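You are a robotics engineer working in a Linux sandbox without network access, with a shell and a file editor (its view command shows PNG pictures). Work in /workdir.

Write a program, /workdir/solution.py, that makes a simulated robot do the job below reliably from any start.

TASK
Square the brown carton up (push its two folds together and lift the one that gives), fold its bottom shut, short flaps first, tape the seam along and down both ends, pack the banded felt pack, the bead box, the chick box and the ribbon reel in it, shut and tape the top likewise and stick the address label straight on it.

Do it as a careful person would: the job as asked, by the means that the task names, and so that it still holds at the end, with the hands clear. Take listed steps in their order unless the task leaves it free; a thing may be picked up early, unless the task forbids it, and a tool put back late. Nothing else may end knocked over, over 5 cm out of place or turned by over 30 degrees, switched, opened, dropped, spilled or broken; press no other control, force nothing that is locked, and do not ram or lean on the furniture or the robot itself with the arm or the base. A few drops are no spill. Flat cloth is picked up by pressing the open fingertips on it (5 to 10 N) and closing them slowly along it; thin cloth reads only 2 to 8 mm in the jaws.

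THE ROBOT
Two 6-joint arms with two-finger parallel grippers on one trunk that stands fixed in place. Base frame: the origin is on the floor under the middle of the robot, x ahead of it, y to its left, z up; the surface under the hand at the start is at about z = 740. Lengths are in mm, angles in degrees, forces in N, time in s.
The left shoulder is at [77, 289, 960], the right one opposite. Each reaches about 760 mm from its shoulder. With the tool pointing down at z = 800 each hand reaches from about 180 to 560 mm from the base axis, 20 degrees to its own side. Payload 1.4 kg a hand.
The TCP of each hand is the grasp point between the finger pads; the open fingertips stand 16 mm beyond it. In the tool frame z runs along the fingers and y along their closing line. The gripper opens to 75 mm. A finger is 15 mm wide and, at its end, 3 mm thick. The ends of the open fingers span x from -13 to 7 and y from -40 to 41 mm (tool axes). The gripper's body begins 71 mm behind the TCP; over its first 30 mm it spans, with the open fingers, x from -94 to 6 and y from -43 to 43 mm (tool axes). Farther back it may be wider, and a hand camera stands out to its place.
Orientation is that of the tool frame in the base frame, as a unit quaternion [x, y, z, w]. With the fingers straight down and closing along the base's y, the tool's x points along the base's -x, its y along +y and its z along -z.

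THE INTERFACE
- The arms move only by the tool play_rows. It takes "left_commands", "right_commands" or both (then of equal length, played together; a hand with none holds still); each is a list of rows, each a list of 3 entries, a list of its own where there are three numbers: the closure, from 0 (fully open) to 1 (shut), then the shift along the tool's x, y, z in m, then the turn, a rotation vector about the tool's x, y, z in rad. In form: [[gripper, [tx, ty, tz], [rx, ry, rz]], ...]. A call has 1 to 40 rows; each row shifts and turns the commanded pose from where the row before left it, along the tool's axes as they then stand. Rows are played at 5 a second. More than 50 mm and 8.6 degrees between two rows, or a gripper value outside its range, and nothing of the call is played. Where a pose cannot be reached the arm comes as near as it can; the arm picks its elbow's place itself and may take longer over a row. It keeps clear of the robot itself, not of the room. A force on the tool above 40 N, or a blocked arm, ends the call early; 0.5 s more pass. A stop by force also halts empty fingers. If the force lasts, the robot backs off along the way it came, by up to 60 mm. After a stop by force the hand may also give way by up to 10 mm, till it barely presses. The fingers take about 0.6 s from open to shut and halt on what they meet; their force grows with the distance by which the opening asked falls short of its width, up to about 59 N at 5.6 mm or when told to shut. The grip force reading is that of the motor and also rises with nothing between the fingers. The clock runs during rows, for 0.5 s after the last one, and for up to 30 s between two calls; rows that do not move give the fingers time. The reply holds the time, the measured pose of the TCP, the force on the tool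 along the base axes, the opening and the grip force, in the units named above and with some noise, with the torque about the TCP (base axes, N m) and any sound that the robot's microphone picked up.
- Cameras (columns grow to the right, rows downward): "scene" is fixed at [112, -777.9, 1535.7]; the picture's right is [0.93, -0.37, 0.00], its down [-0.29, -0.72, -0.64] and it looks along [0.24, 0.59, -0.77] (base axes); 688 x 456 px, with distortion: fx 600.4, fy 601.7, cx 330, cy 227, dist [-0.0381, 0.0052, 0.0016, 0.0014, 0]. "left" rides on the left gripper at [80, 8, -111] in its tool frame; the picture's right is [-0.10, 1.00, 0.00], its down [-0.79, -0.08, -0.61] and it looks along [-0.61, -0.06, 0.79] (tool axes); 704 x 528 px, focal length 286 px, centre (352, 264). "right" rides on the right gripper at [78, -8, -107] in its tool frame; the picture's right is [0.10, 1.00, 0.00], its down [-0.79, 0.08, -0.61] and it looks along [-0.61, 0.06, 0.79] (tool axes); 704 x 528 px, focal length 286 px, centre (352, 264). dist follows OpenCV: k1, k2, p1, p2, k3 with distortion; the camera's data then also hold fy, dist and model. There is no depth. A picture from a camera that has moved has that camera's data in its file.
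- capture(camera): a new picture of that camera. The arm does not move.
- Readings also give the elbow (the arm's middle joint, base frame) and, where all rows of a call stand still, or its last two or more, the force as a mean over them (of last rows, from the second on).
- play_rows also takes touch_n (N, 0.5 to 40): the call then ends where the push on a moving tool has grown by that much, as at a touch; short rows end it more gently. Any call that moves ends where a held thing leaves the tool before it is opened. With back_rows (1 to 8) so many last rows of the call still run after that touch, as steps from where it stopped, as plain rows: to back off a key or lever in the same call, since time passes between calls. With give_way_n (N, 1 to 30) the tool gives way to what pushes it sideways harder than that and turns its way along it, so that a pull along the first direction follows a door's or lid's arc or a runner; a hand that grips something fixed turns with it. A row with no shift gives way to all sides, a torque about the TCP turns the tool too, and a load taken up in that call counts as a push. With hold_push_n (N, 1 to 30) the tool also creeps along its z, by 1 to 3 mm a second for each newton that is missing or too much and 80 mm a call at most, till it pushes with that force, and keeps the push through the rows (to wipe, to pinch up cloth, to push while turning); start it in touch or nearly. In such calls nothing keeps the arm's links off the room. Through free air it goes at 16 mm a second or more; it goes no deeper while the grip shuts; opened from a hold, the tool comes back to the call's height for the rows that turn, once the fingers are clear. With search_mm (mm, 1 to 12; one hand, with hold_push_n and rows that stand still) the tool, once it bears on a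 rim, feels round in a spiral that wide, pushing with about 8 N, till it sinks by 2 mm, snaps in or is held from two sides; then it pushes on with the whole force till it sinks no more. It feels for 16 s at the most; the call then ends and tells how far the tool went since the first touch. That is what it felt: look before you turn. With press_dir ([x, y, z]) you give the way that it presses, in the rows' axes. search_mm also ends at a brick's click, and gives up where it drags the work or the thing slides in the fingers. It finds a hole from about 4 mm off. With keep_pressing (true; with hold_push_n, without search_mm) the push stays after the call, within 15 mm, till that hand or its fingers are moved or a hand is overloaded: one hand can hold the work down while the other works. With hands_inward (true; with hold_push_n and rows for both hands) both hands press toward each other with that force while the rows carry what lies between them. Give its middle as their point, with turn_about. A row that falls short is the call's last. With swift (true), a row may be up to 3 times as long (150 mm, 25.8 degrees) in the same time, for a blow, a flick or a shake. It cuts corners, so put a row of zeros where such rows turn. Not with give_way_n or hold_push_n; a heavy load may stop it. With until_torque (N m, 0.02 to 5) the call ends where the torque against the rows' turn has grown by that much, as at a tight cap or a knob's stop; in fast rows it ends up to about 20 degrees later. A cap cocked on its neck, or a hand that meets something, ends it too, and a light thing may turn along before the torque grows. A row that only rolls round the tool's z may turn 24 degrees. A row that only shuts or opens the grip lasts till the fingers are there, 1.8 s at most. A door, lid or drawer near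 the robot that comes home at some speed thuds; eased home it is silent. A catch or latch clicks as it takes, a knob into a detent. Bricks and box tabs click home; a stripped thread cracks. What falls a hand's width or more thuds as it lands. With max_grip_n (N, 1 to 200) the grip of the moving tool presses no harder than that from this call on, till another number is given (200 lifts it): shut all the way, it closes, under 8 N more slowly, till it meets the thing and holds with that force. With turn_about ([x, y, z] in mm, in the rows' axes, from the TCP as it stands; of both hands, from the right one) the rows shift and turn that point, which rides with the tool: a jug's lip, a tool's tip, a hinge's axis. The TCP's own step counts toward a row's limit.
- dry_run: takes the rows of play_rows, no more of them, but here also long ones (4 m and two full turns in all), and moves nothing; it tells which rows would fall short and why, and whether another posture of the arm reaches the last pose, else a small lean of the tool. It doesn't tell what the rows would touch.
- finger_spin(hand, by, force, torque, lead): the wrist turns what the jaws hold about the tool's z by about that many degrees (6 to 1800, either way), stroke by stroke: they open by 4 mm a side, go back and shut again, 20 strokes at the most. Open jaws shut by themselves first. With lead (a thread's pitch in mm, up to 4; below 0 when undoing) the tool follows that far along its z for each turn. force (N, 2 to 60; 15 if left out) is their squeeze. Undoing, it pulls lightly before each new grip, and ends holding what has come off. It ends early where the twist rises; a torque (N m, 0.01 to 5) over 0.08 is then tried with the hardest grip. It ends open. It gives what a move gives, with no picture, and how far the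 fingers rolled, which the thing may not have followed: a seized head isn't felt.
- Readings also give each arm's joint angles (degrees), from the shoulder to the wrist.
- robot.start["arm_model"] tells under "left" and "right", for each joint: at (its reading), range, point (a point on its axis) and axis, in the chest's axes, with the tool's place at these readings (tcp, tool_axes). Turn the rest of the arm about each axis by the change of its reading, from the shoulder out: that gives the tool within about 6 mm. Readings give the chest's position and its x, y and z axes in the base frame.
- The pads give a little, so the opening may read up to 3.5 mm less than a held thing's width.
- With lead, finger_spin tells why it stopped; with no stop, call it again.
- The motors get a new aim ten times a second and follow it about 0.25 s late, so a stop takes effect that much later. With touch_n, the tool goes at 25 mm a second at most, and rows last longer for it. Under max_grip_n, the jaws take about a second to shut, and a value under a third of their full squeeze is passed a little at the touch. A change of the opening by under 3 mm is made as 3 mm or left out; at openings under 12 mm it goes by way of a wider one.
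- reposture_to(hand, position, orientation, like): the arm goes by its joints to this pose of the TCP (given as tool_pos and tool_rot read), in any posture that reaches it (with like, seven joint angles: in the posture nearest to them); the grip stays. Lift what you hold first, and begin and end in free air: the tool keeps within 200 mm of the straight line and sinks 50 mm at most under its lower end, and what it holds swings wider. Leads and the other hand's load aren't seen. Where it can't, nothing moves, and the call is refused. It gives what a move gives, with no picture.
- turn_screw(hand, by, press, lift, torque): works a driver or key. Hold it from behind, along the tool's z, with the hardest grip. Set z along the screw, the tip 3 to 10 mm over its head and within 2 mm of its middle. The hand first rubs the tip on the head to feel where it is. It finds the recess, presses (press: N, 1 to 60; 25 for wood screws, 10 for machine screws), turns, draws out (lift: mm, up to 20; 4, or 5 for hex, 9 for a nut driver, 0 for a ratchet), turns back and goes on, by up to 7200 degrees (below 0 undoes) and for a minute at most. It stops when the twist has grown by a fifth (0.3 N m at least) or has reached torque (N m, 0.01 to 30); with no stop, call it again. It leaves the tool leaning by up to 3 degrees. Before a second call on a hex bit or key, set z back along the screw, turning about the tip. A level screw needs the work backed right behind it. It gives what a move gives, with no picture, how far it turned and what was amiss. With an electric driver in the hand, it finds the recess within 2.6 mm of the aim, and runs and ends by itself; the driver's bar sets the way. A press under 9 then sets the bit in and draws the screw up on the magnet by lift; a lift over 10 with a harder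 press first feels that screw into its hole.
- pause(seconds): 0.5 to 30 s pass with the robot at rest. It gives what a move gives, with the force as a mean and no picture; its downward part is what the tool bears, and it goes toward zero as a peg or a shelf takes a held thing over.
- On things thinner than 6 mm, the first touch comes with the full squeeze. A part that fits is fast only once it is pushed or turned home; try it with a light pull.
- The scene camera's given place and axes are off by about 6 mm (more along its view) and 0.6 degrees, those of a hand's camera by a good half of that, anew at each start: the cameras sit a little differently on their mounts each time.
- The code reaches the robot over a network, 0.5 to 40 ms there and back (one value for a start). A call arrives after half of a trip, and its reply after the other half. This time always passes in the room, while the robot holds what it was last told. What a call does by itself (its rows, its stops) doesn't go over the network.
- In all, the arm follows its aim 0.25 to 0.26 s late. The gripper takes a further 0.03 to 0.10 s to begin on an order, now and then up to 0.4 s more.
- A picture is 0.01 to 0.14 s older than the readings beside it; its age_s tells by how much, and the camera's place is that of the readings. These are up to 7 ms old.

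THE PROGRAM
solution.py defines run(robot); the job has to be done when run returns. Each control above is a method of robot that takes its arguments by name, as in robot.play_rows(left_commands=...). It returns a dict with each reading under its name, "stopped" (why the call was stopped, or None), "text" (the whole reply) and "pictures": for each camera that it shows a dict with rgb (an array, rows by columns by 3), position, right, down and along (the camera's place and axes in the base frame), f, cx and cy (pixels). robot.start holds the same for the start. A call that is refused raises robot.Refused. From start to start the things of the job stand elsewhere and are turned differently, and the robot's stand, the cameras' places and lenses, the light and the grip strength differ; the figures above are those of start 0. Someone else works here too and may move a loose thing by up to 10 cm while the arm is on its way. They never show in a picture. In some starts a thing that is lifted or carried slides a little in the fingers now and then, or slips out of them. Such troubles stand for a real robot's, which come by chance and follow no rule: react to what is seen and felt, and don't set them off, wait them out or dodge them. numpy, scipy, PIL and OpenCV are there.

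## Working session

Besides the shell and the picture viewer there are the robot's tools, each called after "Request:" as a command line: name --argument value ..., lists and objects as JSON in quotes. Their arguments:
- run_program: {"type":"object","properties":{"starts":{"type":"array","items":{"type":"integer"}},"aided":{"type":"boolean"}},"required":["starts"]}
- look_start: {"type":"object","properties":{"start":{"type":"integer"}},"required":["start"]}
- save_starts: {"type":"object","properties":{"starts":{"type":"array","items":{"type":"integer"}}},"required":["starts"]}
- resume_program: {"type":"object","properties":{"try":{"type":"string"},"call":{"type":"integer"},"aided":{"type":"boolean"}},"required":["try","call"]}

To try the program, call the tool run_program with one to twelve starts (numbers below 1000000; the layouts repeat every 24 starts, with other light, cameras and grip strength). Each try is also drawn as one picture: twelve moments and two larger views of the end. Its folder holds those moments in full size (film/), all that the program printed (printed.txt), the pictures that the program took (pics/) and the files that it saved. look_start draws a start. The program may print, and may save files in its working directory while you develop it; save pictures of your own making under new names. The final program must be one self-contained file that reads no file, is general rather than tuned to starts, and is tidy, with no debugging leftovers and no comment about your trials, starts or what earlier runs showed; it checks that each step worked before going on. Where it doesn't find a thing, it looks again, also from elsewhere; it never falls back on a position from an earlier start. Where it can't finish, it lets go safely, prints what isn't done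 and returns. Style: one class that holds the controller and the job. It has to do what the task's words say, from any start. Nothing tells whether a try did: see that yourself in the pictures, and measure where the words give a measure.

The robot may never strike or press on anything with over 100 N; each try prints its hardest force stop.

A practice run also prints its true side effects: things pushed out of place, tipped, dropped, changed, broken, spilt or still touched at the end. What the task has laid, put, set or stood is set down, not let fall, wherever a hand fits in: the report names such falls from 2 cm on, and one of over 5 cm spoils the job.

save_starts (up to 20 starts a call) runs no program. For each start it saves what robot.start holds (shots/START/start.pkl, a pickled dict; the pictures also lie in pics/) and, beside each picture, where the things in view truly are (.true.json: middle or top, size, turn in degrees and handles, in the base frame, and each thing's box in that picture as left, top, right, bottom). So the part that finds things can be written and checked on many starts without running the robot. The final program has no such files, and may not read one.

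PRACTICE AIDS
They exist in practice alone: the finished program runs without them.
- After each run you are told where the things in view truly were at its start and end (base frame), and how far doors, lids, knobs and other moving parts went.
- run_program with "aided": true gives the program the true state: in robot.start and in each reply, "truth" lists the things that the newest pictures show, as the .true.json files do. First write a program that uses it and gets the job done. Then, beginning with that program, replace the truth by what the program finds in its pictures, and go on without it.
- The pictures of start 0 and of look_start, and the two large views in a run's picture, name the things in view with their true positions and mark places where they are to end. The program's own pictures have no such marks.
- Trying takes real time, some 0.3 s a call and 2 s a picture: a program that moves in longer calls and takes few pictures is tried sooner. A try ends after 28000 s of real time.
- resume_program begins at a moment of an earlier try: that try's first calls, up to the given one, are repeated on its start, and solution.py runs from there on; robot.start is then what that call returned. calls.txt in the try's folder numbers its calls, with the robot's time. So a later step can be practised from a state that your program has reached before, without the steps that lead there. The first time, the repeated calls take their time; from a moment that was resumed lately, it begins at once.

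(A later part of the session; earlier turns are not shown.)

```bash
cd /workdir && python3 - <<'EOF'
from ed import *
cut(27,'\n\nPINCH = 14.0',None,'''

# The label: how far the fingertips reach on to it, how much its free part droops, and its place on the carton.
PINCH, DROOP, LABEL_SPOT = 14.0, 13.0, vec(0, -28, HALF_HEIGHT + CARD / 2)
LABEL_BALLS = np.array([(x, y, z, 22) for x in (-25, 25) for y, z in ((0, 40), (-12, 95), (12, 95))], float)


def label_knot(label, grips, pitch, place, blocks):
    """A knot at which the fingertips hold the label by its faces, at a place in its level axes; the jaws slope down."""
    centre, axes = label
    return dict(place=centre + apply(axes, place), axes=axes @ turn(X, -pitch) @ grips, blocks=blocks)
''')
sub(30,'''            fingers[...] = np.where(behind < 5, 25, fingers * np.maximum(50 / behind, 1))
''','''            fingers[...] = np.where(behind < 5, 25, fingers * np.maximum(50 / behind, 1))
            gaps[..., len(behind):-10] = 25
''','if the fingertips touch, a smaller gap counts as much near them.','if the fingertips touch, the load may, and less counts as much near them.')
EOF
cat > src/85_label.py <<'EOF'

    # ------------------------------------------------------------------ the label

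    def label_goal(self):
        """The label's middle on the carton and its axes; the end by which it is held lies to the left."""
        centre, axes = self.box
        return centre + axes @ LABEL_SPOT, axes @ turn(Z, -90)

    def lay_knots(self, grips, pitch):
        """Knots at which the drooping label's free end comes down on its place and the rest follows."""
        length, blocks = 2 * LABEL[1] - PINCH, self.surroundings("carton") + [whole_carton(self.box, (2, 2))]
        steps = [(1, 45), (1, 6), (0.75, 0), (0.5, 0), (0.25, 0), (0, 0)]
        slopes = [2.5 + share * (pitch + DROOP - 2.5) for share, _ in steps]
        places = [times(LABEL[1] - length * cos(slope), Y) + times(length * sin(slope) + height, Z) for slope, (_, height) in zip(slopes, steps)]
        places += [places[-1] + step for step in (vec(0, -25, 6), vec(0, -60, 45))]
        return [{**label_knot(self.label_goal(), grips, pitch, place, blocks), "dislike": (pitch - 28) / 5} for place in places]

    def take_label(self):
        """The left hand pinches the end of the label that stands out of the feeder, and draws it off; tells its grip."""
        swivel, side, pitch, later = combinations(range(-30, 31, 10), (1, -1), (10, 20, 30, 40), (30, 38))
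        grips = turn(Z, swivel) @ frame(Y, times(side, X))

        def planner():
            origin, axes = on_table(self.places["feeder"])
            knots = [label_knot((origin + axes @ LABEL_PLACE, axes), grips, pitch, (PINCH - LABEL[1]) * Y + height * Z
                                + apply(turn(X, -pitch), -back * Y), self.surroundings("feeder label"))
                     for back, height in ((70, 10), (25, 0), (0, 0), (30, 12), (85, 55))]
            knots[0]["dislike"] = np.abs(swivel) / 10 + np.abs(pitch - 20) / 10
            return {"left": self.plan("left", knots + self.lay_knots(grips, later), TIP, 0, PARKED, rigid=True, touching=True)}

        ways = self.approach("feeder", lambda: {hand: way and {**way, "opening": 34} for hand, way in planner().items()})
        self.follow(ways, [1])
        self.settle("left", ways["left"]["q"][2])
        self.jaws("left", 0)
        self.holding["left"], self.load["left"] = True, LABEL_BALLS
        self.follow(ways, [3, 4])
        return grips[ways["left"]["index"]][None]

    def plan_dabs(self, spots, opening, beside):
        """A way on which the right hand's two fingertips press the label on at these spots along it, one by one."""
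        (centre, axes), blocks = self.label_goal(), self.surroundings("carton") + [whole_carton(self.box, (2, 2))]
        lean, side = combinations(range(-30, 31, 5), (1, -1))
        tool = axes @ turn(X, lean) @ frame(-Z, times(side, Y))
        steps = [(spots[0], 45, 0)] + [(along, *step) for along in spots for step in ((7, 0), (0, 6), (7, 0))] + [(spots[-1], 45, 0)]
        knots = [dict(place=centre + along * axes[:, 1] + times(height + 7.5 * np.abs(sin(lean)), Z), axes=tool, force=-force * Z,
                      blocks=blocks, dislike=np.abs(lean) / 100) for along, height, force in steps]
        return self.plan("right", knots, TIP, opening, beside, rigid=True, touching=True)

    def dab(self, spots, opening, lift=True):
        way = self.plan_dabs(spots, opening, self.angles("left"))
        if way is None:
            raise Trouble("the right hand finds no way to press the label on")
        self.arrive({"right": way})
        self.follow({"right": way}, range(1, len(way["q"]) - (0 if lift else 2)))
        return way

    def stick_label(self, grip):
        """Lay the label on the carton; the right hand holds it down while the left one lets go, and presses it all over."""
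        pitch = vec(30, 38)
        ways = self.approach("carton", lambda: {"left": self.plan(
            "left", self.lay_knots(grip, pitch), TIP, 0, PARKED, rigid=True, touching=True)})
        self.settle("left", ways["left"]["q"][1])
        self.track(ways, range(2, 6), gain=0.5, most=3, mm=5)
        way = self.dab((50, 38, 26, 14, 2), 22, lift=False)
        self.let_go("left", 14)
        self.follow(ways, [6, 7], mm=5)
        self.follow({"right": way}, [-2, -1])
        self.park("left")
        self.dab((-10, -22, -34, -44, -52), 22)
        self.dab(np.linspace(-51, 51, 9), 58)

    def label(self):
        self.stick_label(self.take_label())
EOF
python3 - <<'EOF'
import sys; sys.path.insert(0,'/workdir')
from ed import *
sub(90,'+ shut + [self.return_gun])','+ shut + [self.return_gun, self.label])')
EOF
cat > solution.py <<'EOF'
import sys; sys.path.insert(0,'/workdir')
from x3 import *
def lab(g):
    t=g.T.get('address label'); c,B=upright(*g.true_box()); g.say('label',f0(B.T@(A(*t['centre'])-c)),'yaw %.0f'%(t['yaw']-arctan(B[1,0],B[0,0])),t['tilt'],t['foot_top_z'],'address label' in g.fresh,'tip',f0(B.T@(g.pose('left',None,TIP)[0]-c)),f1(g.push('left',TIP)),'box',f0(c))
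@guarded
def run(robot):
    g=Dev(robot,None,at=(98,529,5)); loud(g); explain(g); grip=g.take_label()
    old=g.follow
    def follow(W,ks,*a,**k):
        old(W,ks,*a,**k)
        if robot: g.snap('scene','s%d'%g.calls); lab(g)
    g.follow=follow
    g.stick_label(grip); g.park('left'); look(g,'right',g.box[0]+48*Z,230,'top',A(0,0,-1)); lab(g); look(g,'right',g.box[0]+48*Z,230,'side',g.box[1][:,1]-.45*Z)
EOF
./fk.sh 30
```

```text
   left cost 17.0 margin 33 z [0.87 -0.00 -0.50] [0.63 -0.59 -0.50] x [0.00 1.00 0.00] [0.69 0.73 0.00] steps [0 0 0 0 43 0 0 0 0 0 0 0]
   left cost 17.0 margin 33 z [0.87 -0.00 -0.50] [0.63 -0.59 -0.50] x [0.00 1.00 0.00] [0.69 0.73 0.00] steps [0 0 0 0 43 0 0 0 0 0 0 0]
   left cost 6.7 margin 33 z [0.63 -0.59 -0.50] [0.63 -0.59 -0.50] x [0.69 0.73 0.00] [0.69 0.73 0.00] steps [0 0 0 0 0 0 0]
 no way right
   knot 0 reach 19 free 19 apart 15 rigid 15 margin 36 gap 25 arms 53 [28 27 89 52 117 67]
   knot 1 reach 21 free 21 apart 0 rigid 0 margin 44 gap 25 arms 19 [28 29 95 44 117 67]
   knot 2 reach 21 free 21 apart 0 rigid 0 margin 44 gap 25 arms 13 [28 30 95 43 117 67]
   knot 3 reach 21 free 21 apart 0 rigid 0 margin 44 gap 25 arms 19 [28 29 95 44 117 67]
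   knot 4 reach 21 free 21 apart 0 rigid 0 margin 43 gap 25 arms 14 [29 29 95 45 117 69]
   knot 5 reach 21 free 21 apart 0 rigid 0 margin 44 gap 25 arms 8 [29 29 96 44 117 69]
   knot 6 reach 21 free 21 apart 0 rigid 0 margin 43 gap 25 arms 14 [29 29 95 45 117 69]
   knot 7 reach 23 free 23 apart 0 rigid 0 margin 42 gap 25 arms 14 [31 28 96 46 118 71]
   knot 8 reach 23 free 23 apart 0 rigid 0 margin 43 gap 25 arms 7 [31 29 97 44 118 71]
   knot 9 reach 23 free 23 apart 0 rigid 0 margin 42 gap 25 arms 14 [31 28 96 46 118 71]
   knot 10 reach 23 free 23 apart 0 rigid 0 margin 42 gap 25 arms 14 [33 28 96 46 118 73]
   knot 11 reach 23 free 23 apart 0 rigid 0 margin 42 gap 25 arms 9 [33 29 97 45 118 73]
   knot 12 reach 23 free 23 apart 0 rigid 0 margin 42 gap 25 arms 14 [33 28 96 46 118 73]
   knot 13 reach 24 free 24 apart 0 rigid 0 margin 41 gap 25 arms 9 [35 28 97 47 118 75]
   knot 14 reach 24 free 24 apart 0 rigid 0 margin 41 gap 25 arms 4 [35 28 98 46 118 75]
   knot 15 reach 24 free 24 apart 0 rigid 0 margin 41 gap 25 arms 9 [35 28 97 47 118 75]
   knot 16 reach 23 free 23 apart 11 rigid 0 margin 33 gap 25 arms 40 [35 25 92 55 118 75]
FAIL Trouble('the right hand finds no way to press the label on') [('dab', 1831)]
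```

```bash
cd /workdir && python3 - <<'EOF'
from ed import *
sub(85,'''        self.settle("left", ways["left"]["q"][1])
        self.track(ways, range(2, 6), gain=0.5, most=3, mm=5)
''','''        self.settle("left", ways["left"]["q"][1])
        self.track(ways, range(2, 6), gain=0.5, most=3, mm=5)
        self.load["left"] = NO_LOAD
''')
sub(10,'ARMS_APART = 30.0','ARMS_APART = 30.0\nNO_LOAD = np.zeros((0, 4))')
sub(30,'{hand: np.zeros((0, 4)) for hand in SIDE}','dict.fromkeys(SIDE, NO_LOAD)')
sub(80,'False, np.zeros((0, 4))','False, NO_LOAD')
EOF
./fk.sh 30
```

```text
   left cost 17.0 margin 33 z [0.87 -0.00 -0.50] [0.63 -0.59 -0.50] x [0.00 1.00 0.00] [0.69 0.73 0.00] steps [0 0 0 0 43 0 0 0 0 0 0 0]
   left cost 17.0 margin 33 z [0.87 -0.00 -0.50] [0.63 -0.59 -0.50] x [0.00 1.00 0.00] [0.69 0.73 0.00] steps [0 0 0 0 43 0 0 0 0 0 0 0]
   left cost 6.7 margin 33 z [0.63 -0.59 -0.50] [0.63 -0.59 -0.50] x [0.69 0.73 0.00] [0.69 0.73 0.00] steps [0 0 0 0 0 0 0]
   right cost 10.1 margin 10 z [-0.13 0.12 -0.98] [-0.13 0.12 -0.98] x [-0.72 0.68 0.17] [-0.72 0.68 0.17] steps [0 0 0 0 0 0 0 0 0 0 0 0 0 0 0 0]
   right cost 0.8 margin 15 z [-0.00 -0.00 -1.00] [-0.00 -0.00 -1.00] x [0.73 -0.69 -0.00] [0.73 -0.69 -0.00] steps [0 0 0 0 0 0 0 0 0 0 0 0 0 0 0 0]
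   right cost 1.1 margin 18 z [-0.00 -0.00 -1.00] [-0.00 -0.00 -1.00] x [-0.73 0.69 0.00] [-0.73 0.69 0.00] steps [0 0 0 0 0 0 0 0 0 0 0 0 0 0 0 0 0 0 0 0 0 0 0 0 0 0 0 0]
558 1068.6 label [-63 372 25] yaw -47 0 [814.0, 816.0] True tip [-411 302 248] [-0.0 0.0 0.0] box [441 -94 790]
```

Request:
resume_program --try "098_start5" --call 529 --aided true

```text
start 5: the program ran to its end; ended at 1076 s after 42 calls; force stops 0; side effects: none; picture: runs/100_start5/film.png
truly, at the start (base frame, mm): brown carton middle [468.0, -168.0, 742.0], turned -33.0 degrees; banded felt pack middle [499.0, 71.0, 753.0], turned 109.0 degrees; brown carton inside top [445.0, -203.0, 818.0], turned -33.0 degrees; bead box middle [498.0, 181.0, 754.0], turned -4.0 degrees; chick box middle [647.0, -27.0, 757.0], turned 117.0 degrees; ribbon reel middle [402.0, 99.0, 752.0], turned 102.0 degrees; address label middle [651.0, 220.0, 815.0], turned -90.0 degrees; brown carton left bottom flap middle [394.0, -218.0, 748.0], turned to 0.0 degrees (shut 90.0, open 0.0); brown carton left wall middle [438.0, -149.0, 748.0], turned to 2.0 degrees (shut 90.0, open 0.0); brown carton front bottom flap middle [421.0, -241.0, 742.0], turned to 0.0 degrees (shut 90.0, open 0.0); brown carton left top flap middle [483.0, -79.0, 748.0], turned to 0.0 degrees (shut 90.0, open 0.0); brown carton front top flap middle [514.0, -95.0, 742.0], turned to 0.0 degrees (shut 90.0, open 0.0); brown carton back bottom flap middle [548.0, -321.0, 751.0], turned to 0.0 degrees (shut 90.0, open 0.0); brown carton back wall middle [594.0, -249.0, 751.0], turned to 178.0 degrees (shut 90.0, open 0.0); brown carton right bottom flap middle [579.0, -337.0, 744.0], turned to -0.0 degrees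 (shut 90.0, open 0.0); brown carton back top flap middle [641.0, -176.0, 751.0], turned to 0.0 degrees (shut 90.0, open 0.0)
truly, at the end (base frame, mm): brown carton middle [388.0, -150.0, 790.0], turned 137.0 degrees; address label middle [420.0, -113.0, 840.0], turned -134.0 degrees; brown carton front top flap middle [414.0, -122.0, 838.0], turned to 90.2 degrees (shut 90.0, open 0.0); brown carton left top flap middle [495.0, -144.0, 834.0], turned to 89.9 degrees (shut 90.0, open 0.0); brown carton left wall middle [523.0, -171.0, 790.0], turned to 90.4 degrees (shut 90.0, open 0.0); brown carton back top flap middle [468.0, -67.0, 838.0], turned to 90.1 degrees (shut 90.0, open 0.0); brown carton front bottom flap middle [414.0, -122.0, 742.0], turned to 90.0 degrees (shut 90.0, open 0.0); brown carton right top flap middle [387.0, -44.0, 834.0], turned to 90.2 degrees (shut 90.0, open 0.0); brown carton back wall middle [494.0, -39.0, 790.0], turned to 89.6 degrees (shut 90.0, open 0.0); brown carton right wall middle [359.0, -18.0, 790.0], turned to 90.4 degrees (shut 90.0, open 0.0); red tape gun middle [530.0, -505.0, 769.0], turned -18.0 degrees; leaflet middle [864.0, -237.0, 873.0], turned -89.0 degrees
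truly, parts that move: brown carton left bottom flap turns from 90 (shut) to 0 (open) degrees: 0 at the start, 0 to 0 on the way, 0 at the end; brown carton left wall turns from 90 (shut) to 0 (open) degrees: 2 at the start, 2 to 90.4 on the way, 90.4 at the end; brown carton front bottom flap turns from 90 (shut) to 0 (open) degrees: 0 at the start, 0 to 90 on the way, 90 at the end; brown carton left top flap turns from 90 (shut) to 0 (open) degrees: 0 at the start, 0 to 90.2 on the way, 89.9 at the end; brown carton front top flap turns from 90 (shut) to 0 (open) degrees: 0 at the start, 0 to 90.3 on the way, 90.2 at the end; brown carton back bottom flap turns from 90 (shut) to 0 (open) degrees: 0 at the start, 0 to 0 on the way, 0 at the end; brown carton back wall turns from 90 (shut) to 0 (open) degrees: 178 at the start, 89.6 to 178 on the way, 89.6 at the end; brown carton right bottom flap turns from 90 (shut) to 0 (open) degrees: -0 at the start, -0 to -0 on the way, -0 at the end
```

```bash
cd /workdir && ./lg.sh 100 24 | cut -c1-170; ls runs/100_start5/*.png | xargs -n1 basename | tr '\n' ' '
```

```text
--- 100_start5
   left cost 17.0 margin 33 z [0.87 -0.00 -0.50] [0.63 -0.59 -0.50] x [0.00 1.00 0.00] [0.69 0.73 0.00] steps [0 0 0 0 43 0 0 0 0 0 0 0]
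532 989.3    fit feeder 1 x1 0.97 [680 223 -91] d [-1 1 -0]
   left cost 17.2 margin 33 z [0.87 -0.01 -0.50] [0.63 -0.59 -0.50] x [0.01 1.00 0.00] [0.69 0.73 0.00] steps [0 0 0 0 43 0 0 0 0 0 0 0]
   left cost 6.7 margin 33 z [0.63 -0.59 -0.50] [0.63 -0.59 -0.50] x [0.69 0.73 0.00] [0.69 0.73 0.00] steps [0 0 0 0 0 0 0]
540 1001.3    fit carton 1 x1 0.98 [440 -91 0 -0 90 90 99 89 90 90 90 90] d [-0 0 0]
544 1005.2 label [9 -27 81] yaw -90 36 [840.0, 903.0] True tip [-29 -25 109] [-0.5 0.1 0.3] box [441 -94 790]
546 1006.6 label [5 -29 74] yaw -91 26 [839.0, 888.0] True tip [-37 -27 94] [0.0 -0.3 0.1] box [441 -94 790]
548 1007.9 label [0 -28 65] yaw -91 14 [839.0, 870.0] True tip [-44 -26 75] [0.2 -0.3 -0.3] box [441 -94 790]
550 1009.3 label [-0 -28 59] yaw -91 0 [839.0, 858.0] True tip [-45 -24 64] [0.5 -0.5 -1.0] box [441 -95 790]
   right cost 12.1 margin 10 z [-0.13 0.12 -0.98] [-0.13 0.12 -0.98] x [-0.72 0.68 0.17] [-0.72 0.68 0.17] steps [0 0 0 0 0 0 0 0 0 0 0 0 0 0 0 0]
553 1020.3 label [-0 -28 59] yaw -91 0 [840.0, 858.0] True tip [-45 -25 64] [1.2 -0.9 -1.6] box [441 -95 790]
556 1025.2 label [-3 -28 51] yaw -91 0 [839.0, 842.0] True tip [-104 -26 101] [-3.4 2.1 2.2] box [441 -94 790]
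558 1027.3 label [-3 -28 51] yaw -91 0 [840.0, 842.0] True tip [-104 -26 101] [-2.8 1.7 1.7] box [441 -94 790]
   right cost 0.8 margin 15 z [-0.00 -0.00 -1.00] [-0.00 -0.00 -1.00] x [0.73 -0.69 -0.00] [0.73 -0.69 -0.00] steps [0 0 0 0 0 0 0 0 0 0 0 0 0 0 0 0]
563 1047.8 label [-3 -28 50] yaw -91 0 [840.0, 840.0] True tip [-408 304 247] [-1.1 -1.4 2.3] box [441 -94 790]
   right cost 1.1 margin 18 z [-0.00 -0.00 -1.00] [-0.00 -0.00 -1.00] x [-0.73 0.69 0.00] [-0.73 0.69 0.00] steps [0 0 0 0 0 0 0 0 0 0 0 0 0 0 0 0 0 0 0 0 0 0 0 0 0 0 0 0
567 1069.8 label [-3 -28 50] yaw -91 0 [840.0, 840.0] True tip [-407 305 248] [-1.0 -1.2 1.9] box [441 -94 790]
569 1071.7 label [-3 -28 50] yaw -91 0 [840.0, 840.0] True tip [-407 305 248] [-1.0 -1.2 1.9] box [441 -94 790]
film.png s543.png s545.png s547.png s549.png s552.png s555.png s557.png s562.png s566.png side.png top.png 
```

```bash
cd /workdir && python3 sh.py 100 top side 200,100,480,310 s543 s549 s552 s555
```

```text
(no output)
```

View /workdir/v/s.png

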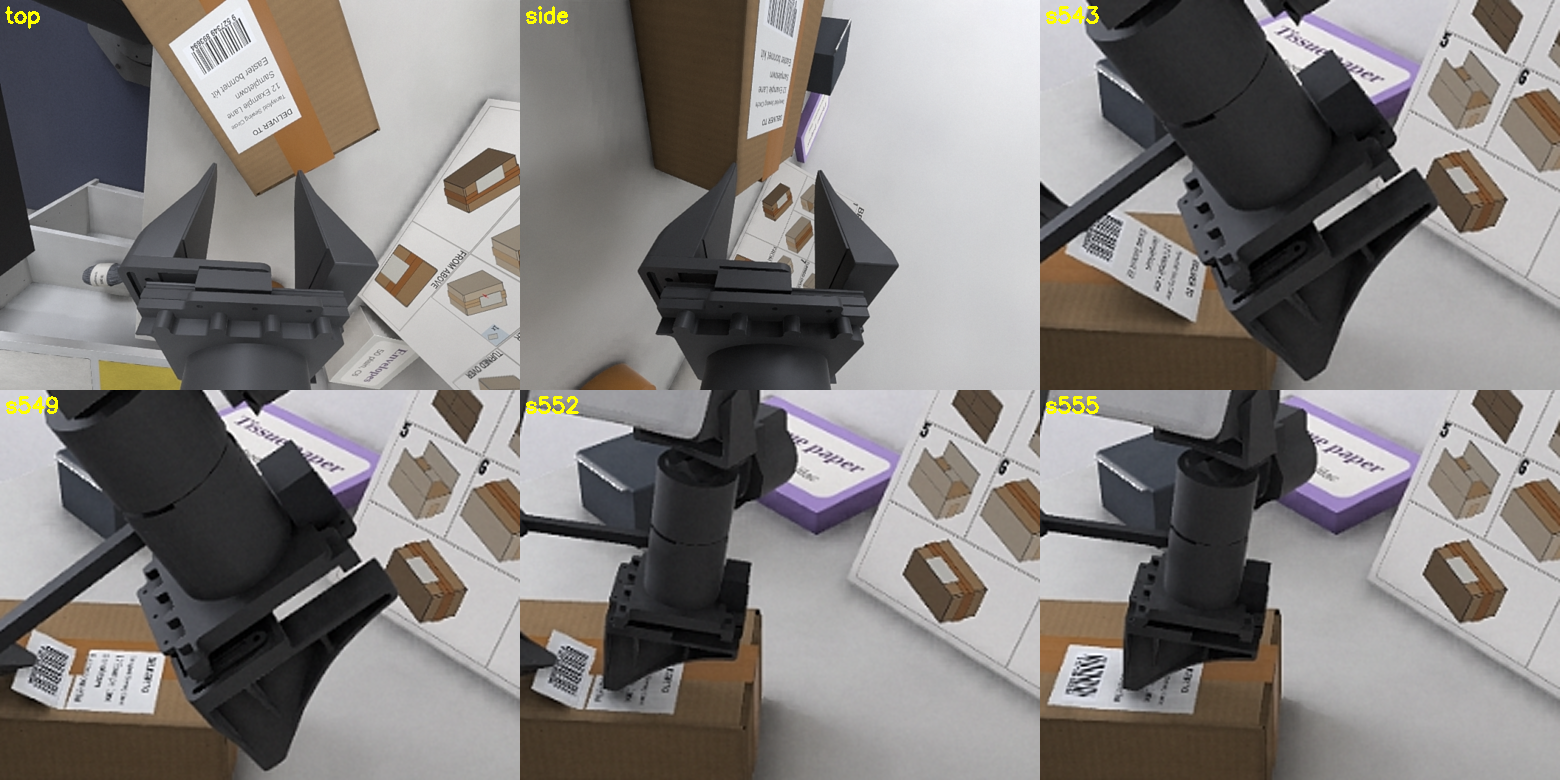

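```bash
cd /workdir; for d in runs/08[5-9]_* runs/09[0-3]_*; do echo "--- $d"; grep -E "fit .* d \[|Trying|FAIL" $d/log.txt | python3 -c "
import sys,re
for l in sys.stdin:
    m=re.search(r'x(\d+) (-?[\d.]+) .* d \[(.*)\]',l)
    if not m or float(m.group(2))<.9 or max(abs(float(x)) for x in m.group(3).split())>14: print(l.rstrip()[:130])
"; done; grep -n "== step" runs/088_start5/log.txt runs/09[123]_start5/log.txt | cut -d: -f3 | tr '\n' ';'
```

```text
--- runs/085_start1
--- runs/086_start1
--- runs/086_start14
 41  70.3    fit gun 1 x1 0.95 [685 -700 6] d [20 -8 -0]
--- runs/086_start3
 65 105.0    fit ribbon reel 1 x1 0.85 [260 -6 -5] d [7 -3 -0]
--- runs/086_start5
--- runs/087_start1
--- runs/088_start1
199 416.2    fit carton 2 x1 0.60 [469 -87 1 0 90 90 90 90 11 -6 3 11] d [32 5 1]
199 416.2    fit carton 2 x8 0.68 [473 -92 -3 -0 90 90 90 90 2 2 4 9] d [36 -1 -3]
202 426.3    fit carton 1 x1 0.79 [472 -94 0 -0 90 90 90 90 -0 2 8 9] d [-0 -2 0]
202 426.3    fit carton 1 x1 0.80 [468 -104 1 -0 90 90 90 90 0 2 7 9] d [-4 -12 1]
FAIL Trouble('the fingers missed the flap') [('<lambda>', 1777), ('stand_up', 1338)]
--- runs/088_start14
220 471.2    fit carton 2 x1 0.74 [469 -123 -1 0 90 90 90 90 -6 -7 -1 1] d [30 -3 -1]
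220 471.2    fit carton 2 x8 0.74 [469 -123 -1 0 90 90 90 90 -6 -7 -1 1] d [30 -3 -1]
223 480.0    fit carton 1 x1 0.78 [467 -125 -1 0 90 90 90 90 -6 -7 3 1] d [-2 -2 -1]
223 480.0    fit carton 1 x1 0.79 [428 -165 -15 1 90 90 90 90 -6 -7 5 1] d [-41 -42 -15]
226 487.3    fit carton 2 x1 0.65 [467 -122 1 -0 90 90 90 90 -6 -6 -3 6] d [-2 1 1]
226 487.3    fit carton 2 x8 0.65 [467 -121 2 -0 90 90 90 90 -5 -8 -4 4] d [-2 1 2]
FAIL Trouble('the fingers missed the flap') [('<lambda>', 1777), ('stand_up', 1338)]
--- runs/088_start3
FAIL Trouble('an arm was stopped on its way') [('make_room', 1230), ('approach', 880), ('begin', 875), ('arrive', 859), ('travel',
--- runs/088_start5
 57 104.7    fit carton 2 x1 0.99 [423 -159 -79] d [15 -2 -2]
 68 126.3    fit carton 2 x1 0.88 [415 -145 -95] d [-0 -1 -0]
155 327.6    fit carton 2 x1 0.74 [383 -115 16 -3 90 90 7 55 -0 -1 2 -0] d [-26 -11 16]
155 327.6    fit carton 2 x8 0.72 [383 -114 15 -4 90 90 9 87 -0 -1 2 -0] d [-25 -10 15]
165 348.5    fit carton 1 x1 0.61 [383 -114 0 -1 90 90 5 61 -0 -1 2 -0] d [0 1 0]
165 348.5    fit carton 1 x1 0.60 [381 -116 1 2 90 90 1 66 -0 -1 2 -0] d [-1 -1 1]
FAIL Trouble("the tape didn't take on the end wall") [('seal', 1769), ('tape', 1593)]
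--- runs/089_start1
210 423.5    fit carton 2 x1 0.68 [470 -93 -2 -0 90 90 90 90 -3 1 3 6] d [33 -1 -2]
210 423.5    fit carton 2 x8 0.68 [470 -93 -2 -0 90 90 90 90 -3 2 3 6] d [33 -1 -2]
--- runs/090_start5
--- runs/091_start5
FAIL Trouble('the hands find no way to the carton') [('lay_down', 1389), ('approach', 885), ('begin', 878)]
--- runs/092_start5
FAIL Trouble('the fingers missed the felt pack') [('<lambda>', 1768), ('pack', 1736), ('move_thing', 1658), ('pick', 1636)]
--- runs/093_start5
Trying again: the fingers missed the felt pack.
260 526.3    fit felt pack 2 x1 0.41 [467 78 108] d [-32 4 -1]
271 543.6    fit carton 1 x1 0.82 [411 -266 0 -0 3 -0 2 1 90 90 90 90] d [-1 -1 0]
Trying again: the hands find no way to the carton.
343 645.8    fit chick box 1 x1 0.72 [431 -116 22] d [31 -75 43]
343 645.8    fit chick box 1 x4 0.65 [433 -114 160] d [17 2 70]
346 650.2    fit chick box 1 x1 0.01 [427 -105 23] d [-4 11 1]
346 650.2    fit chick box 1 x1 0.36 [385 -77 -23] d [-46 39 -44]
348 653.4    fit chick box 1 x1 0.02 [432 -119 -22] d [1 -3 -43]
359 670.0    fit carton 1 x1 0.88 [411 -266 0 -1 2 -0 1 1 90 90 90 90] d [-2 -0 0]
371 687.0    fit ribbon reel 1 x1 0.85 [401 103 9] d [-1 0 -0]
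379 700.1    fit carton 1 x1 0.86 [411 -266 0 -0 2 -0 1 1 90 90 90 90] d [-1 -1 0]
437 806.3    fit carton 2 x1 0.97 [436 -88 -5 1 90 90 -3 4 90 90 90 90] d [23 27 -5]
 38  55.9 == step 0 look_round cpu 11; 48  81.0 == step 1 ready_gun cpu 0; 73 135.4 == step 2 make_room cpu 12; 94 192.3 == step 3 square cpu 1;105 215.8 == step 4 <lambda> cpu 1;122 244.3 == step 5 fold_short cpu 4;137 287.2 == step 6 crease_short cpu 3;155 327.6 == step 7 fold_long cpu 3;138 288.7 == step 6 crease_short cpu 3;156 329.1 == step 7 fold_long cpu 2;217 449.1 == step 8 seal cpu 3;236 478.7 == step 9 lay_down cpu 5;247 504.1 == step 10 <lambda> cpu 2;281 556.0 == step 11 <lambda> cpu 3;317 606.6 == step 12 <lambda> cpu 2;369 681.8 == step 13 <lambda> cpu 3;389 712.2 == step 14 <lambda> cpu 0;400 727.3 == step 15 <lambda> cpu 1;416 755.0 == step 16 fold_short cpu 5;431 795.6 == step 17 crease_short cpu 3;455 845.3 == step 18 fold_long cpu 6;514 961.8 == step 19 seal cpu 4;524 977.8 == step 20 return_gun cpu 0;
```

```bash
cd /workdir && cat > /tmp/scan.py <<'EOF'
import sys; sys.path.insert(0,'/workdir')
from x3 import *
g=Dev(None,None,at=(93,465,5)); print(f1(g.gun_in_hand[0]))
g.error={h:np.zeros(15) for h in SIDE}
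steps=[(-152,-2,-3,0*Z),(-125,-3,-3,6*X),(-125,58,-3,0*Z),(-78,62,-3,-9*Z),(-25,62,-22,-8*Z),(35,62,-42,-8*Z),(90,62,-52,-8*Z),(127,50,-52,0*Z),(125,-3,-52,-6*X),(125,-3,-31,-3*X),(165,40,-40,0*Z)]
def room(x,y,az,z):
    g.box=stand(x,y,az,z); c,B=g.new_lane()['box']
    Q=np.array([g.gun_aim(c+B@A(a,0,h),B@rolling(t),B@f) for a,h,t,f in steps]); Q0=np.array([g.gun_aim(c+B@A(a,0,h),B@rolling(t),weight=0) for a,h,t,f in steps])
    return margin(Q).min(), g.clearance('right',Q0,[g.blocks['beam'],g.blocks['mast']]).min()
for z in(867,793):
  for az in(125,132,140,148,155):
    print('z',z,'az',az)
    for x in(360,390,420,450,480): print('  ',x,*['%3.0f/%3.0f'%room(x,y,az,z) for y in(-210,-180,-150,-120,-90,-60,-30,0)],sep='  ')
EOF
python3 /tmp/scan.py
```

```text
[174.2 32.0 38.3]
z 867 az 125
    360   16/  3   16/  3   16/ -4   16/ -4   16/ -4   16/ -4   16/ -1   16/ -1
    390   23/ 35   22/ 25   21/ 19   21/ 20   20/ 20   20/ 17   20/ 18   19/ 15
    420   29/ 58   27/ 46   26/ 43   25/ 41   25/ 39   24/ 35   23/ 33   23/ 32
    450   32/ 77   33/ 68   31/ 67   30/ 61   29/ 56   28/ 54   27/ 48   26/ 48
    480   33/ 97   37/ 91   36/ 85   34/ 80   33/ 73   32/ 69   31/ 64   30/ 61
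z 867 az 132
    360   19/-18   19/-18   19/-18   20/-19   20/-20   20/-20   20/-20   20/-15
    390   22/ 15   26/ 14   25/ 14   25/  4   25/  4   24/  4   24/  5   24/  6
    420   22/ 47   28/ 46   31/ 35   30/ 28   30/ 28   29/ 27   28/ 24   28/ 24
    450   24/ 78   29/ 68   34/ 56   35/ 51   34/ 49   33/ 47   33/ 42   32/ 40
    480   26/ 99   30/ 87   34/ 77   38/ 75   39/ 69   38/ 64   37/ 60   36/ 55
z 867 az 140
    360   15/ 15   20/-14   23/-36   24/-36   24/-35   25/-33   25/-33   26/-34
    390   14/ 28   19/  5   24/ -3   30/ -3   30/ -3   30/ -9   30/ -9   30/ -9
    420   14/ 51   19/ 34   24/ 28   30/ 28   35/ 19   35/ 15   35/ 15   34/ 16
    450   15/ 77   20/ 64   25/ 60   31/ 52   35/ 40   39/ 38   39/ 37   39/ 35
    480   17/ 94   22/ 94   27/ 84   31/ 70   35/ 63   38/ 61   42/ 57   43/ 52
z 867 az 148
    360   10/ 15   13/ -4   17/ -5   22/-24   28/-46   30/-45   31/-45   31/-41
    390    9/ 34   12/ 25   16/ 13   21/-10   27/-14   32/-14   36/-14   36/-17
    420    8/ 56   12/ 55   16/ 35   21/ 20   27/ 18   32/ 18   36/  8   39/  7
    450    9/ 67   12/ 77   17/ 62   22/ 51   28/ 49   31/ 39   35/ 31   39/ 31
    480   11/ 77   14/ 93   18/ 90   23/ 82   28/ 72   31/ 59   34/ 54   32/ 52
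z 867 az 155
    360    8/  2    9/ 18   11/ -5   15/-18   20/-18   25/-40   31/-49   35/-48
    390    7/ 23    8/ 36   10/ 16   14/ 12   19/ -3   24/-17   30/-17   34/-17
    420    6/ 31    7/ 51   10/ 44   14/ 41   19/ 22   24/ 14   29/ 14   33/ 10
    450    7/ 37    8/ 57   11/ 73   15/ 66   20/ 51   25/ 46   29/ 44   32/ 31
    480  -10/ 49    7/ 68   12/ 89   16/ 93   21/ 81   21/ 77   20/ 62   18/ 53
z 793 az 125
    360   16/ -8   16/ -8   16/ -8   16/ -8   16/ -8   16/ -8   16/ -8   16/ -8
    390   17/ -7   22/ -8   21/ -8   21/ -8   20/ -8   20/ -8   20/ -8   19/ -8
    420   20/ 12   25/ 12   26/ 12   25/ 12   25/ 12   24/ 12   23/ 12   23/ 12
    450   23/ 40   28/ 40   31/ 40   30/ 40   29/ 40   28/ 40   27/ 40   26/ 40
    480   26/ 70   30/ 70   34/ 70   34/ 70   33/ 70   32/ 68   31/ 64   30/ 60
z 793 az 132
    360   10/-18   15/-18   19/-18   20/-19   20/-20   20/-20   20/-20   20/-15
    390   12/ -8   16/ -8   22/ -8   25/ -8   25/ -8   24/ -8   24/ -8   24/ -8
    420   14/  4   18/  4   24/  4   29/  4   30/  4   29/  4   28/  4   28/  4
    450   15/ 31   21/ 31   27/ 31   32/ 31   34/ 31   33/ 31   33/ 31   32/ 31
    480   18/ 60   23/ 60   27/ 60   30/ 60   34/ 60   38/ 60   37/ 59   36/ 55
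z 793 az 140
    360    4/ -8    9/-14   14/-36   19/-35   24/-35   25/-32   25/-33   26/-34
    390    3/ -8    9/ -8   15/ -8   20/ -8   26/ -8   30/ -9   30/ -9   30/ -9
    420    3/ -1   10/ -1   16/ -1   22/ -1   28/ -1   33/ -1   35/ -1   34/ -1
    450    5/ 25   11/ 25   18/ 25   24/ 25   27/ 25   31/ 25   34/ 25   38/ 25
    480    8/ 47   14/ 47   19/ 47   22/ 47   26/ 47   29/ 47   33/ 47   37/ 47
z 793 az 148
    360   -5/ -8    1/ -8    7/ -8   12/-24   17/-46   23/-45   29/-45   31/-41
    390   -6/ -8   -1/ -8    6/ -8   12/-10   18/-14   24/-14   30/-14   33/-17
    420   -6/ -2   -1/ -2    6/ -2   12/ -2   19/ -2   25/ -2   28/ -2   31/ -2
    450   -5/ 18    1/ 23    7/ 23   14/ 23   20/ 23   23/ 23   26/ 23   30/ 23
    480   -2/ 25    3/ 38    9/ 38   16/ 38   19/ 38   22/ 38   25/ 38   29/ 38
z 793 az 155
    360   -9/ -8   -7/ -8   -2/ -8    4/-18   11/-18   17/-40   22/-49   29/-48
    390  -10/-11   -8/ -8   -3/ -8    3/ -8   10/ -8   16/-17   23/-17   26/-17
    420  -11/-10   -8/ -1   -3/ -1    3/ -1   10/ -1   17/ -1   21/ -1   24/ -1
    450  -10/ -1   -7/ 10   -1/ 25    5/ 25   11/ 25   17/ 25   20/ 25   23/ 25
    480   -8/  6   -4/ 17    1/ 34    7/ 34   13/ 34   16/ 34   18/ 34   22/ 34
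```

```bash
cd /workdir && cat > /tmp/scan2.py <<'EOF'
import sys; sys.path.insert(0,'/workdir')
from x3 import *
class Stop(Exception): pass
g=Dev(None,None,at=(93,465,5)); gih,load=g.gun_in_hand,g.load['right']
g.error=g.calibration={h:np.zeros(15) for h in SIDE}; g.forget('feeder','back')
def approach(name,planner):
    W=planner(); raise Stop(sum(w['cost'] for w in W.values()) if all(W.values()) else np.inf, min(margin(w['aims']).min() for w in W.values()) if all(W.values()) else 0)
g.approach=approach
def arrive(W,*a): raise Stop(W['left']['cost'],margin(W['left']['aims']).min())
g.arrive=arrive
def t(f):
    try: f()
    except Stop as e: return '%4.0f/%2.0f'%e.args
    except Trouble: return '   -   '
z=int(sys.argv[1])
for az in(132,140):
  for x in(420,440,460,480):
    for y in(-150,-110,-70):
        g.expect(stand(x,y,az,z),OPEN,OPEN if z>800 else SHUT); g.load['right']=NO_LOAD
        r=[t(f) for f in(g.fold_short,g.crease_short,g.fold_long)]+([t(g.lay_down)] if z>800 else [])
        g.load['right']=load; lane=g.new_lane()
        r+=[t(g.hold_flaps),t(lambda:g.hold_top([g.roller_angles(lane,*s) for s in((90,ON_TOP,-52),(ON_WALL,-3,-52),(ON_WALL,-3,-25))]))]
        print(z,az,x,y,*r)
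EOF
export OMP_NUM_THREADS=1 OPENBLAS_NUM_THREADS=1; (timeout 560 python3 /tmp/scan2.py 867 > /tmp/s867.txt 2>&1 &) ; timeout 560 python3 /tmp/scan2.py 793 > /tmp/s793.txt 2>&1; sleep 45; cat /tmp/s867.txt /tmp/s793.txt
```

```text
867 132 420 -150   10/20   33/ 2   34/16   44/ 4    6/12   11/18
867 132 420 -110   10/13   21/10   39/12    -       6/29   15/17
867 132 420 -70   10/13   20/13   31/12    -       6/41    -   
867 132 440 -150   10/17    -      34/16   46/ 3    8/33   16/ 7
867 132 440 -110   10/17   25/ 7   40/12    -       6/22    -   
867 132 440 -70   11/16   22/11   35/13    -       6/36    -   
867 132 460 -150   11/17    -      43/12   48/ 2    8/27    -   
867 132 460 -110   11/20   34/ 3   38/16    -       6/14    -   
867 132 460 -70   10/16   27/10   42/13    -       6/29    -   
867 132 480 -150   12/13    -      42/18    -       8/20    -   
867 132 480 -110   12/12    -      44/10    -       8/34    -   
867 132 480 -70   12/15   36/ 7   39/12    -       6/22    -   
867 140 420 -150   11/12   33/ 5   37/13   22/10    7/10    8/19
867 140 420 -110   10/12   22/10   33/13   19/11    6/28    5/17
867 140 420 -70   10/13   21/13   27/13   27/ 9    6/41    6/24
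867 140 440 -150   10/16   61/ 2   31/17   22/10    8/32    8/10
867 140 440 -110   11/15   26/ 7   37/17   23/ 9    6/22    8/23
867 140 440 -70   10/16   25/ 7   31/12   25/ 9    6/35    8/28
867 140 460 -150   12/21    -      32/12   21/10    8/26   17/ 5
867 140 460 -110   11/25   38/ 3   39/12   23/ 8    6/14    8/11
867 140 460 -70   12/15   29/10   38/12   23/ 9    6/29   10/22
867 140 480 -150   13/12    -      37/16   23/ 9    8/19   18/ 8
867 140 480 -110   12/14    -      36/20   24/ 9    8/34   12/ 6
867 140 480 -70   13/14    -      40/13   29/ 7    6/22   13/16
793 132 420 -150    8/19   17/10   32/11    5/34    8/18
793 132 420 -110   10/25   16/14   29/15    5/46    7/17
793 132 420 -70   10/13   16/11   30/20    5/57   10/26
793 132 440 -150    8/16   19/11   38/11    5/27   10/20
793 132 440 -110    9/17   16/12   32/10    5/41    8/18
793 132 440 -70   10/19   16/12   30/12    5/52   10/27
793 132 460 -150    9/18   21/11   45/10    6/20   12/12
793 132 460 -110   10/16   18/ 9   39/14    5/35   14/13
793 132 460 -70   10/17   17/12   33/10    5/46   19/ 9
793 132 480 -150   10/11    -      35/10    6/10    -   
793 132 480 -110   11/20   22/13   42/14    5/28    -   
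793 132 480 -70   11/15   23/12   41/11    5/40    -   
793 140 420 -150    9/12   17/12   27/12    5/32    5/22
793 140 420 -110   10/14   16/11   28/24    5/46    1/20
793 140 420 -70   10/14   16/14   27/12    5/56    1/31
793 140 440 -150    9/20   20/15   32/12    5/26    6/10
793 140 440 -110   10/21   17/12   28/11    5/41    3/13
793 140 440 -70   10/18   17/15   27/14    5/52    2/21
793 140 460 -150   10/12   23/11   39/11    6/19    8/15
793 140 460 -110   10/19   18/11   32/15    5/35    5/13
793 140 460 -70   11/19   20/10   28/16    5/47    4/17
793 140 480 -150   10/22   54/ 3   31/17    7/ 9   14/ 7
793 140 480 -110   11/22   26/13   37/12    5/28    8/16
793 140 480 -70   10/19   25/11   33/13    5/41    6/13
```

```bash
cd /workdir && cat runs/0[4-9]*/log.txt | grep '!!' | sed 's/^ *!! [0-9]* //; s/[0-9.]\+/N/g' | cut -c1-210 | sort | uniq -c | sort -rn | head -14; cat > /tmp/top.py <<'EOF'
import sys; sys.path.insert(0,'/workdir')
from x3 import *
I=[]
for run,start,calls in((88,1,None),(88,14,None),(91,5,None),(98,5,(518,519))):
    d='/workdir/runs/%03d_start%d'%(run,start)
    if not calls: c=[int(l.split()[0]) for l in open(d+'/log.txt') if 'step 8' in l][0]; calls=(c-1,c)
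    g=Dev(None,None,at=(run,calls[1],start)); c,B=g.box
    P=c+np.stack(np.meshgrid(np.arange(-130,131,1.),np.arange(-95,96,1.),49.75,indexing='ij'),-1)[:,:,0]@B.T
    row=[]
    for k in calls:
        D=pickle.load(open(d+'/v%03d.pkl'%k,'rb')); v=View(D['hand'],D['q'],D['pic'],g.white[D['hand']]); px=v.pixels(P,g.calibration[v.hand])
        rgb=np.nan_to_num(v.sample(v.rgb,px)); s=np.nan_to_num(v.sample(v.saturation,px)); h=np.nan_to_num(v.sample(v.hue,px))
        row+=[np.clip(rgb[...,::-1]*200,0,255),np.repeat(s[...,None]*255,3,2)]
        print(run,start,v.hand,'sat',f2(np.median(s[30:-30,25:-25:10],0)),'hue',f0(np.median(h[30:-30,25:-25:20],0)))
    I.append(np.hstack(row))
cv2.imwrite('/workdir/v/s.png',np.vstack([np.hstack(I[:2]),np.hstack(I[2:])]))
EOF
python3 /tmp/top.py
```

```text
     27  {'heard': 'rip'}
     10  {'heard': 'rip, rip'}
      9  {'heard': 'snap'}
      5  {'heard': 'snap, rip'}
      2 stopped in row N (left hand): the held thing left the tool; the commanded pose is now the measured one {}
      2  {'right hand out of reach, approached as far as the arm can': 'row N (row N: joint N at its end (N is at the shoulder); short by N mm and N degrees)'}
      2  {'right hand out of reach, approached as far as the arm can': "row N (row N: the arm would meet the robot's body; short by N mm and N degrees)"}
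      1 stopped in row N (right hand): the held thing left the tool; the commanded pose is now the measured one {}
      1 stopped in row N (right hand): the arm was blocked (arm near the robot's body); the commanded pose is now the measured one {'stops so far': N}
      1 stopped in row N (left hand): the force on the tool passed its limit at N N (the readings are from after the stop); the commanded pose is now the measured one {'stops so far': 'N, the hardest at N N'}
      1  {'heard': 'rip, snap, rip'}
88 1 left sat [0.37 0.38 0.38 0.38 0.38 0.64 0.65 0.64 0.64 0.64 0.39 0.39 0.39 0.38 0.38] hue [32 32 32 30 30 32 32 32]
88 1 right sat [0.38 0.38 0.38 0.39 0.49 0.61 0.61 0.61 0.61 0.44 0.39 0.39 0.39 0.38 0.14] hue [32 32 30 29 29 32 32 30]
88 14 left sat [0.38 0.38 0.38 0.38 0.38 0.64 0.64 0.64 0.64 0.63 0.38 0.38 0.38 0.38 0.38] hue [31 31 32 30 29 31 31 31]
88 14 right sat [0.38 0.38 0.38 0.38 0.38 0.64 0.67 0.66 0.65 0.64 0.39 0.38 0.38 0.38 0.35] hue [32 32 32 30 30 31 31 31]
91 5 left sat [0.37 0.38 0.38 0.38 0.38 0.63 0.63 0.62 0.62 0.62 0.38 0.38 0.38 0.38 0.38] hue [32 32 32 30 29 32 32 31]
91 5 right sat [0.37 0.38 0.38 0.38 0.38 0.60 0.61 0.60 0.60 0.58 0.38 0.38 0.38 0.38 0.34] hue [32 32 32 29 29 32 32 32]
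98 5 left sat [0.37 0.38 0.38 0.38 0.38 0.65 0.64 0.63 0.63 0.63 0.39 0.38 0.39 0.38 0.37] hue [32 32 32 30 29 32 32 31]
98 5 right sat [0.37 0.38 0.37 0.37 0.38 0.61 0.61 0.60 0.60 0.51 0.38 0.38 0.38 0.38 0.21] hue [32 32 32 29 29 32 32 31][ WARN:0@0.684] global loadsave.cpp:1063 imwrite_ Unsupported depth image for selected encoder is fallbacked to CV_8U.
```

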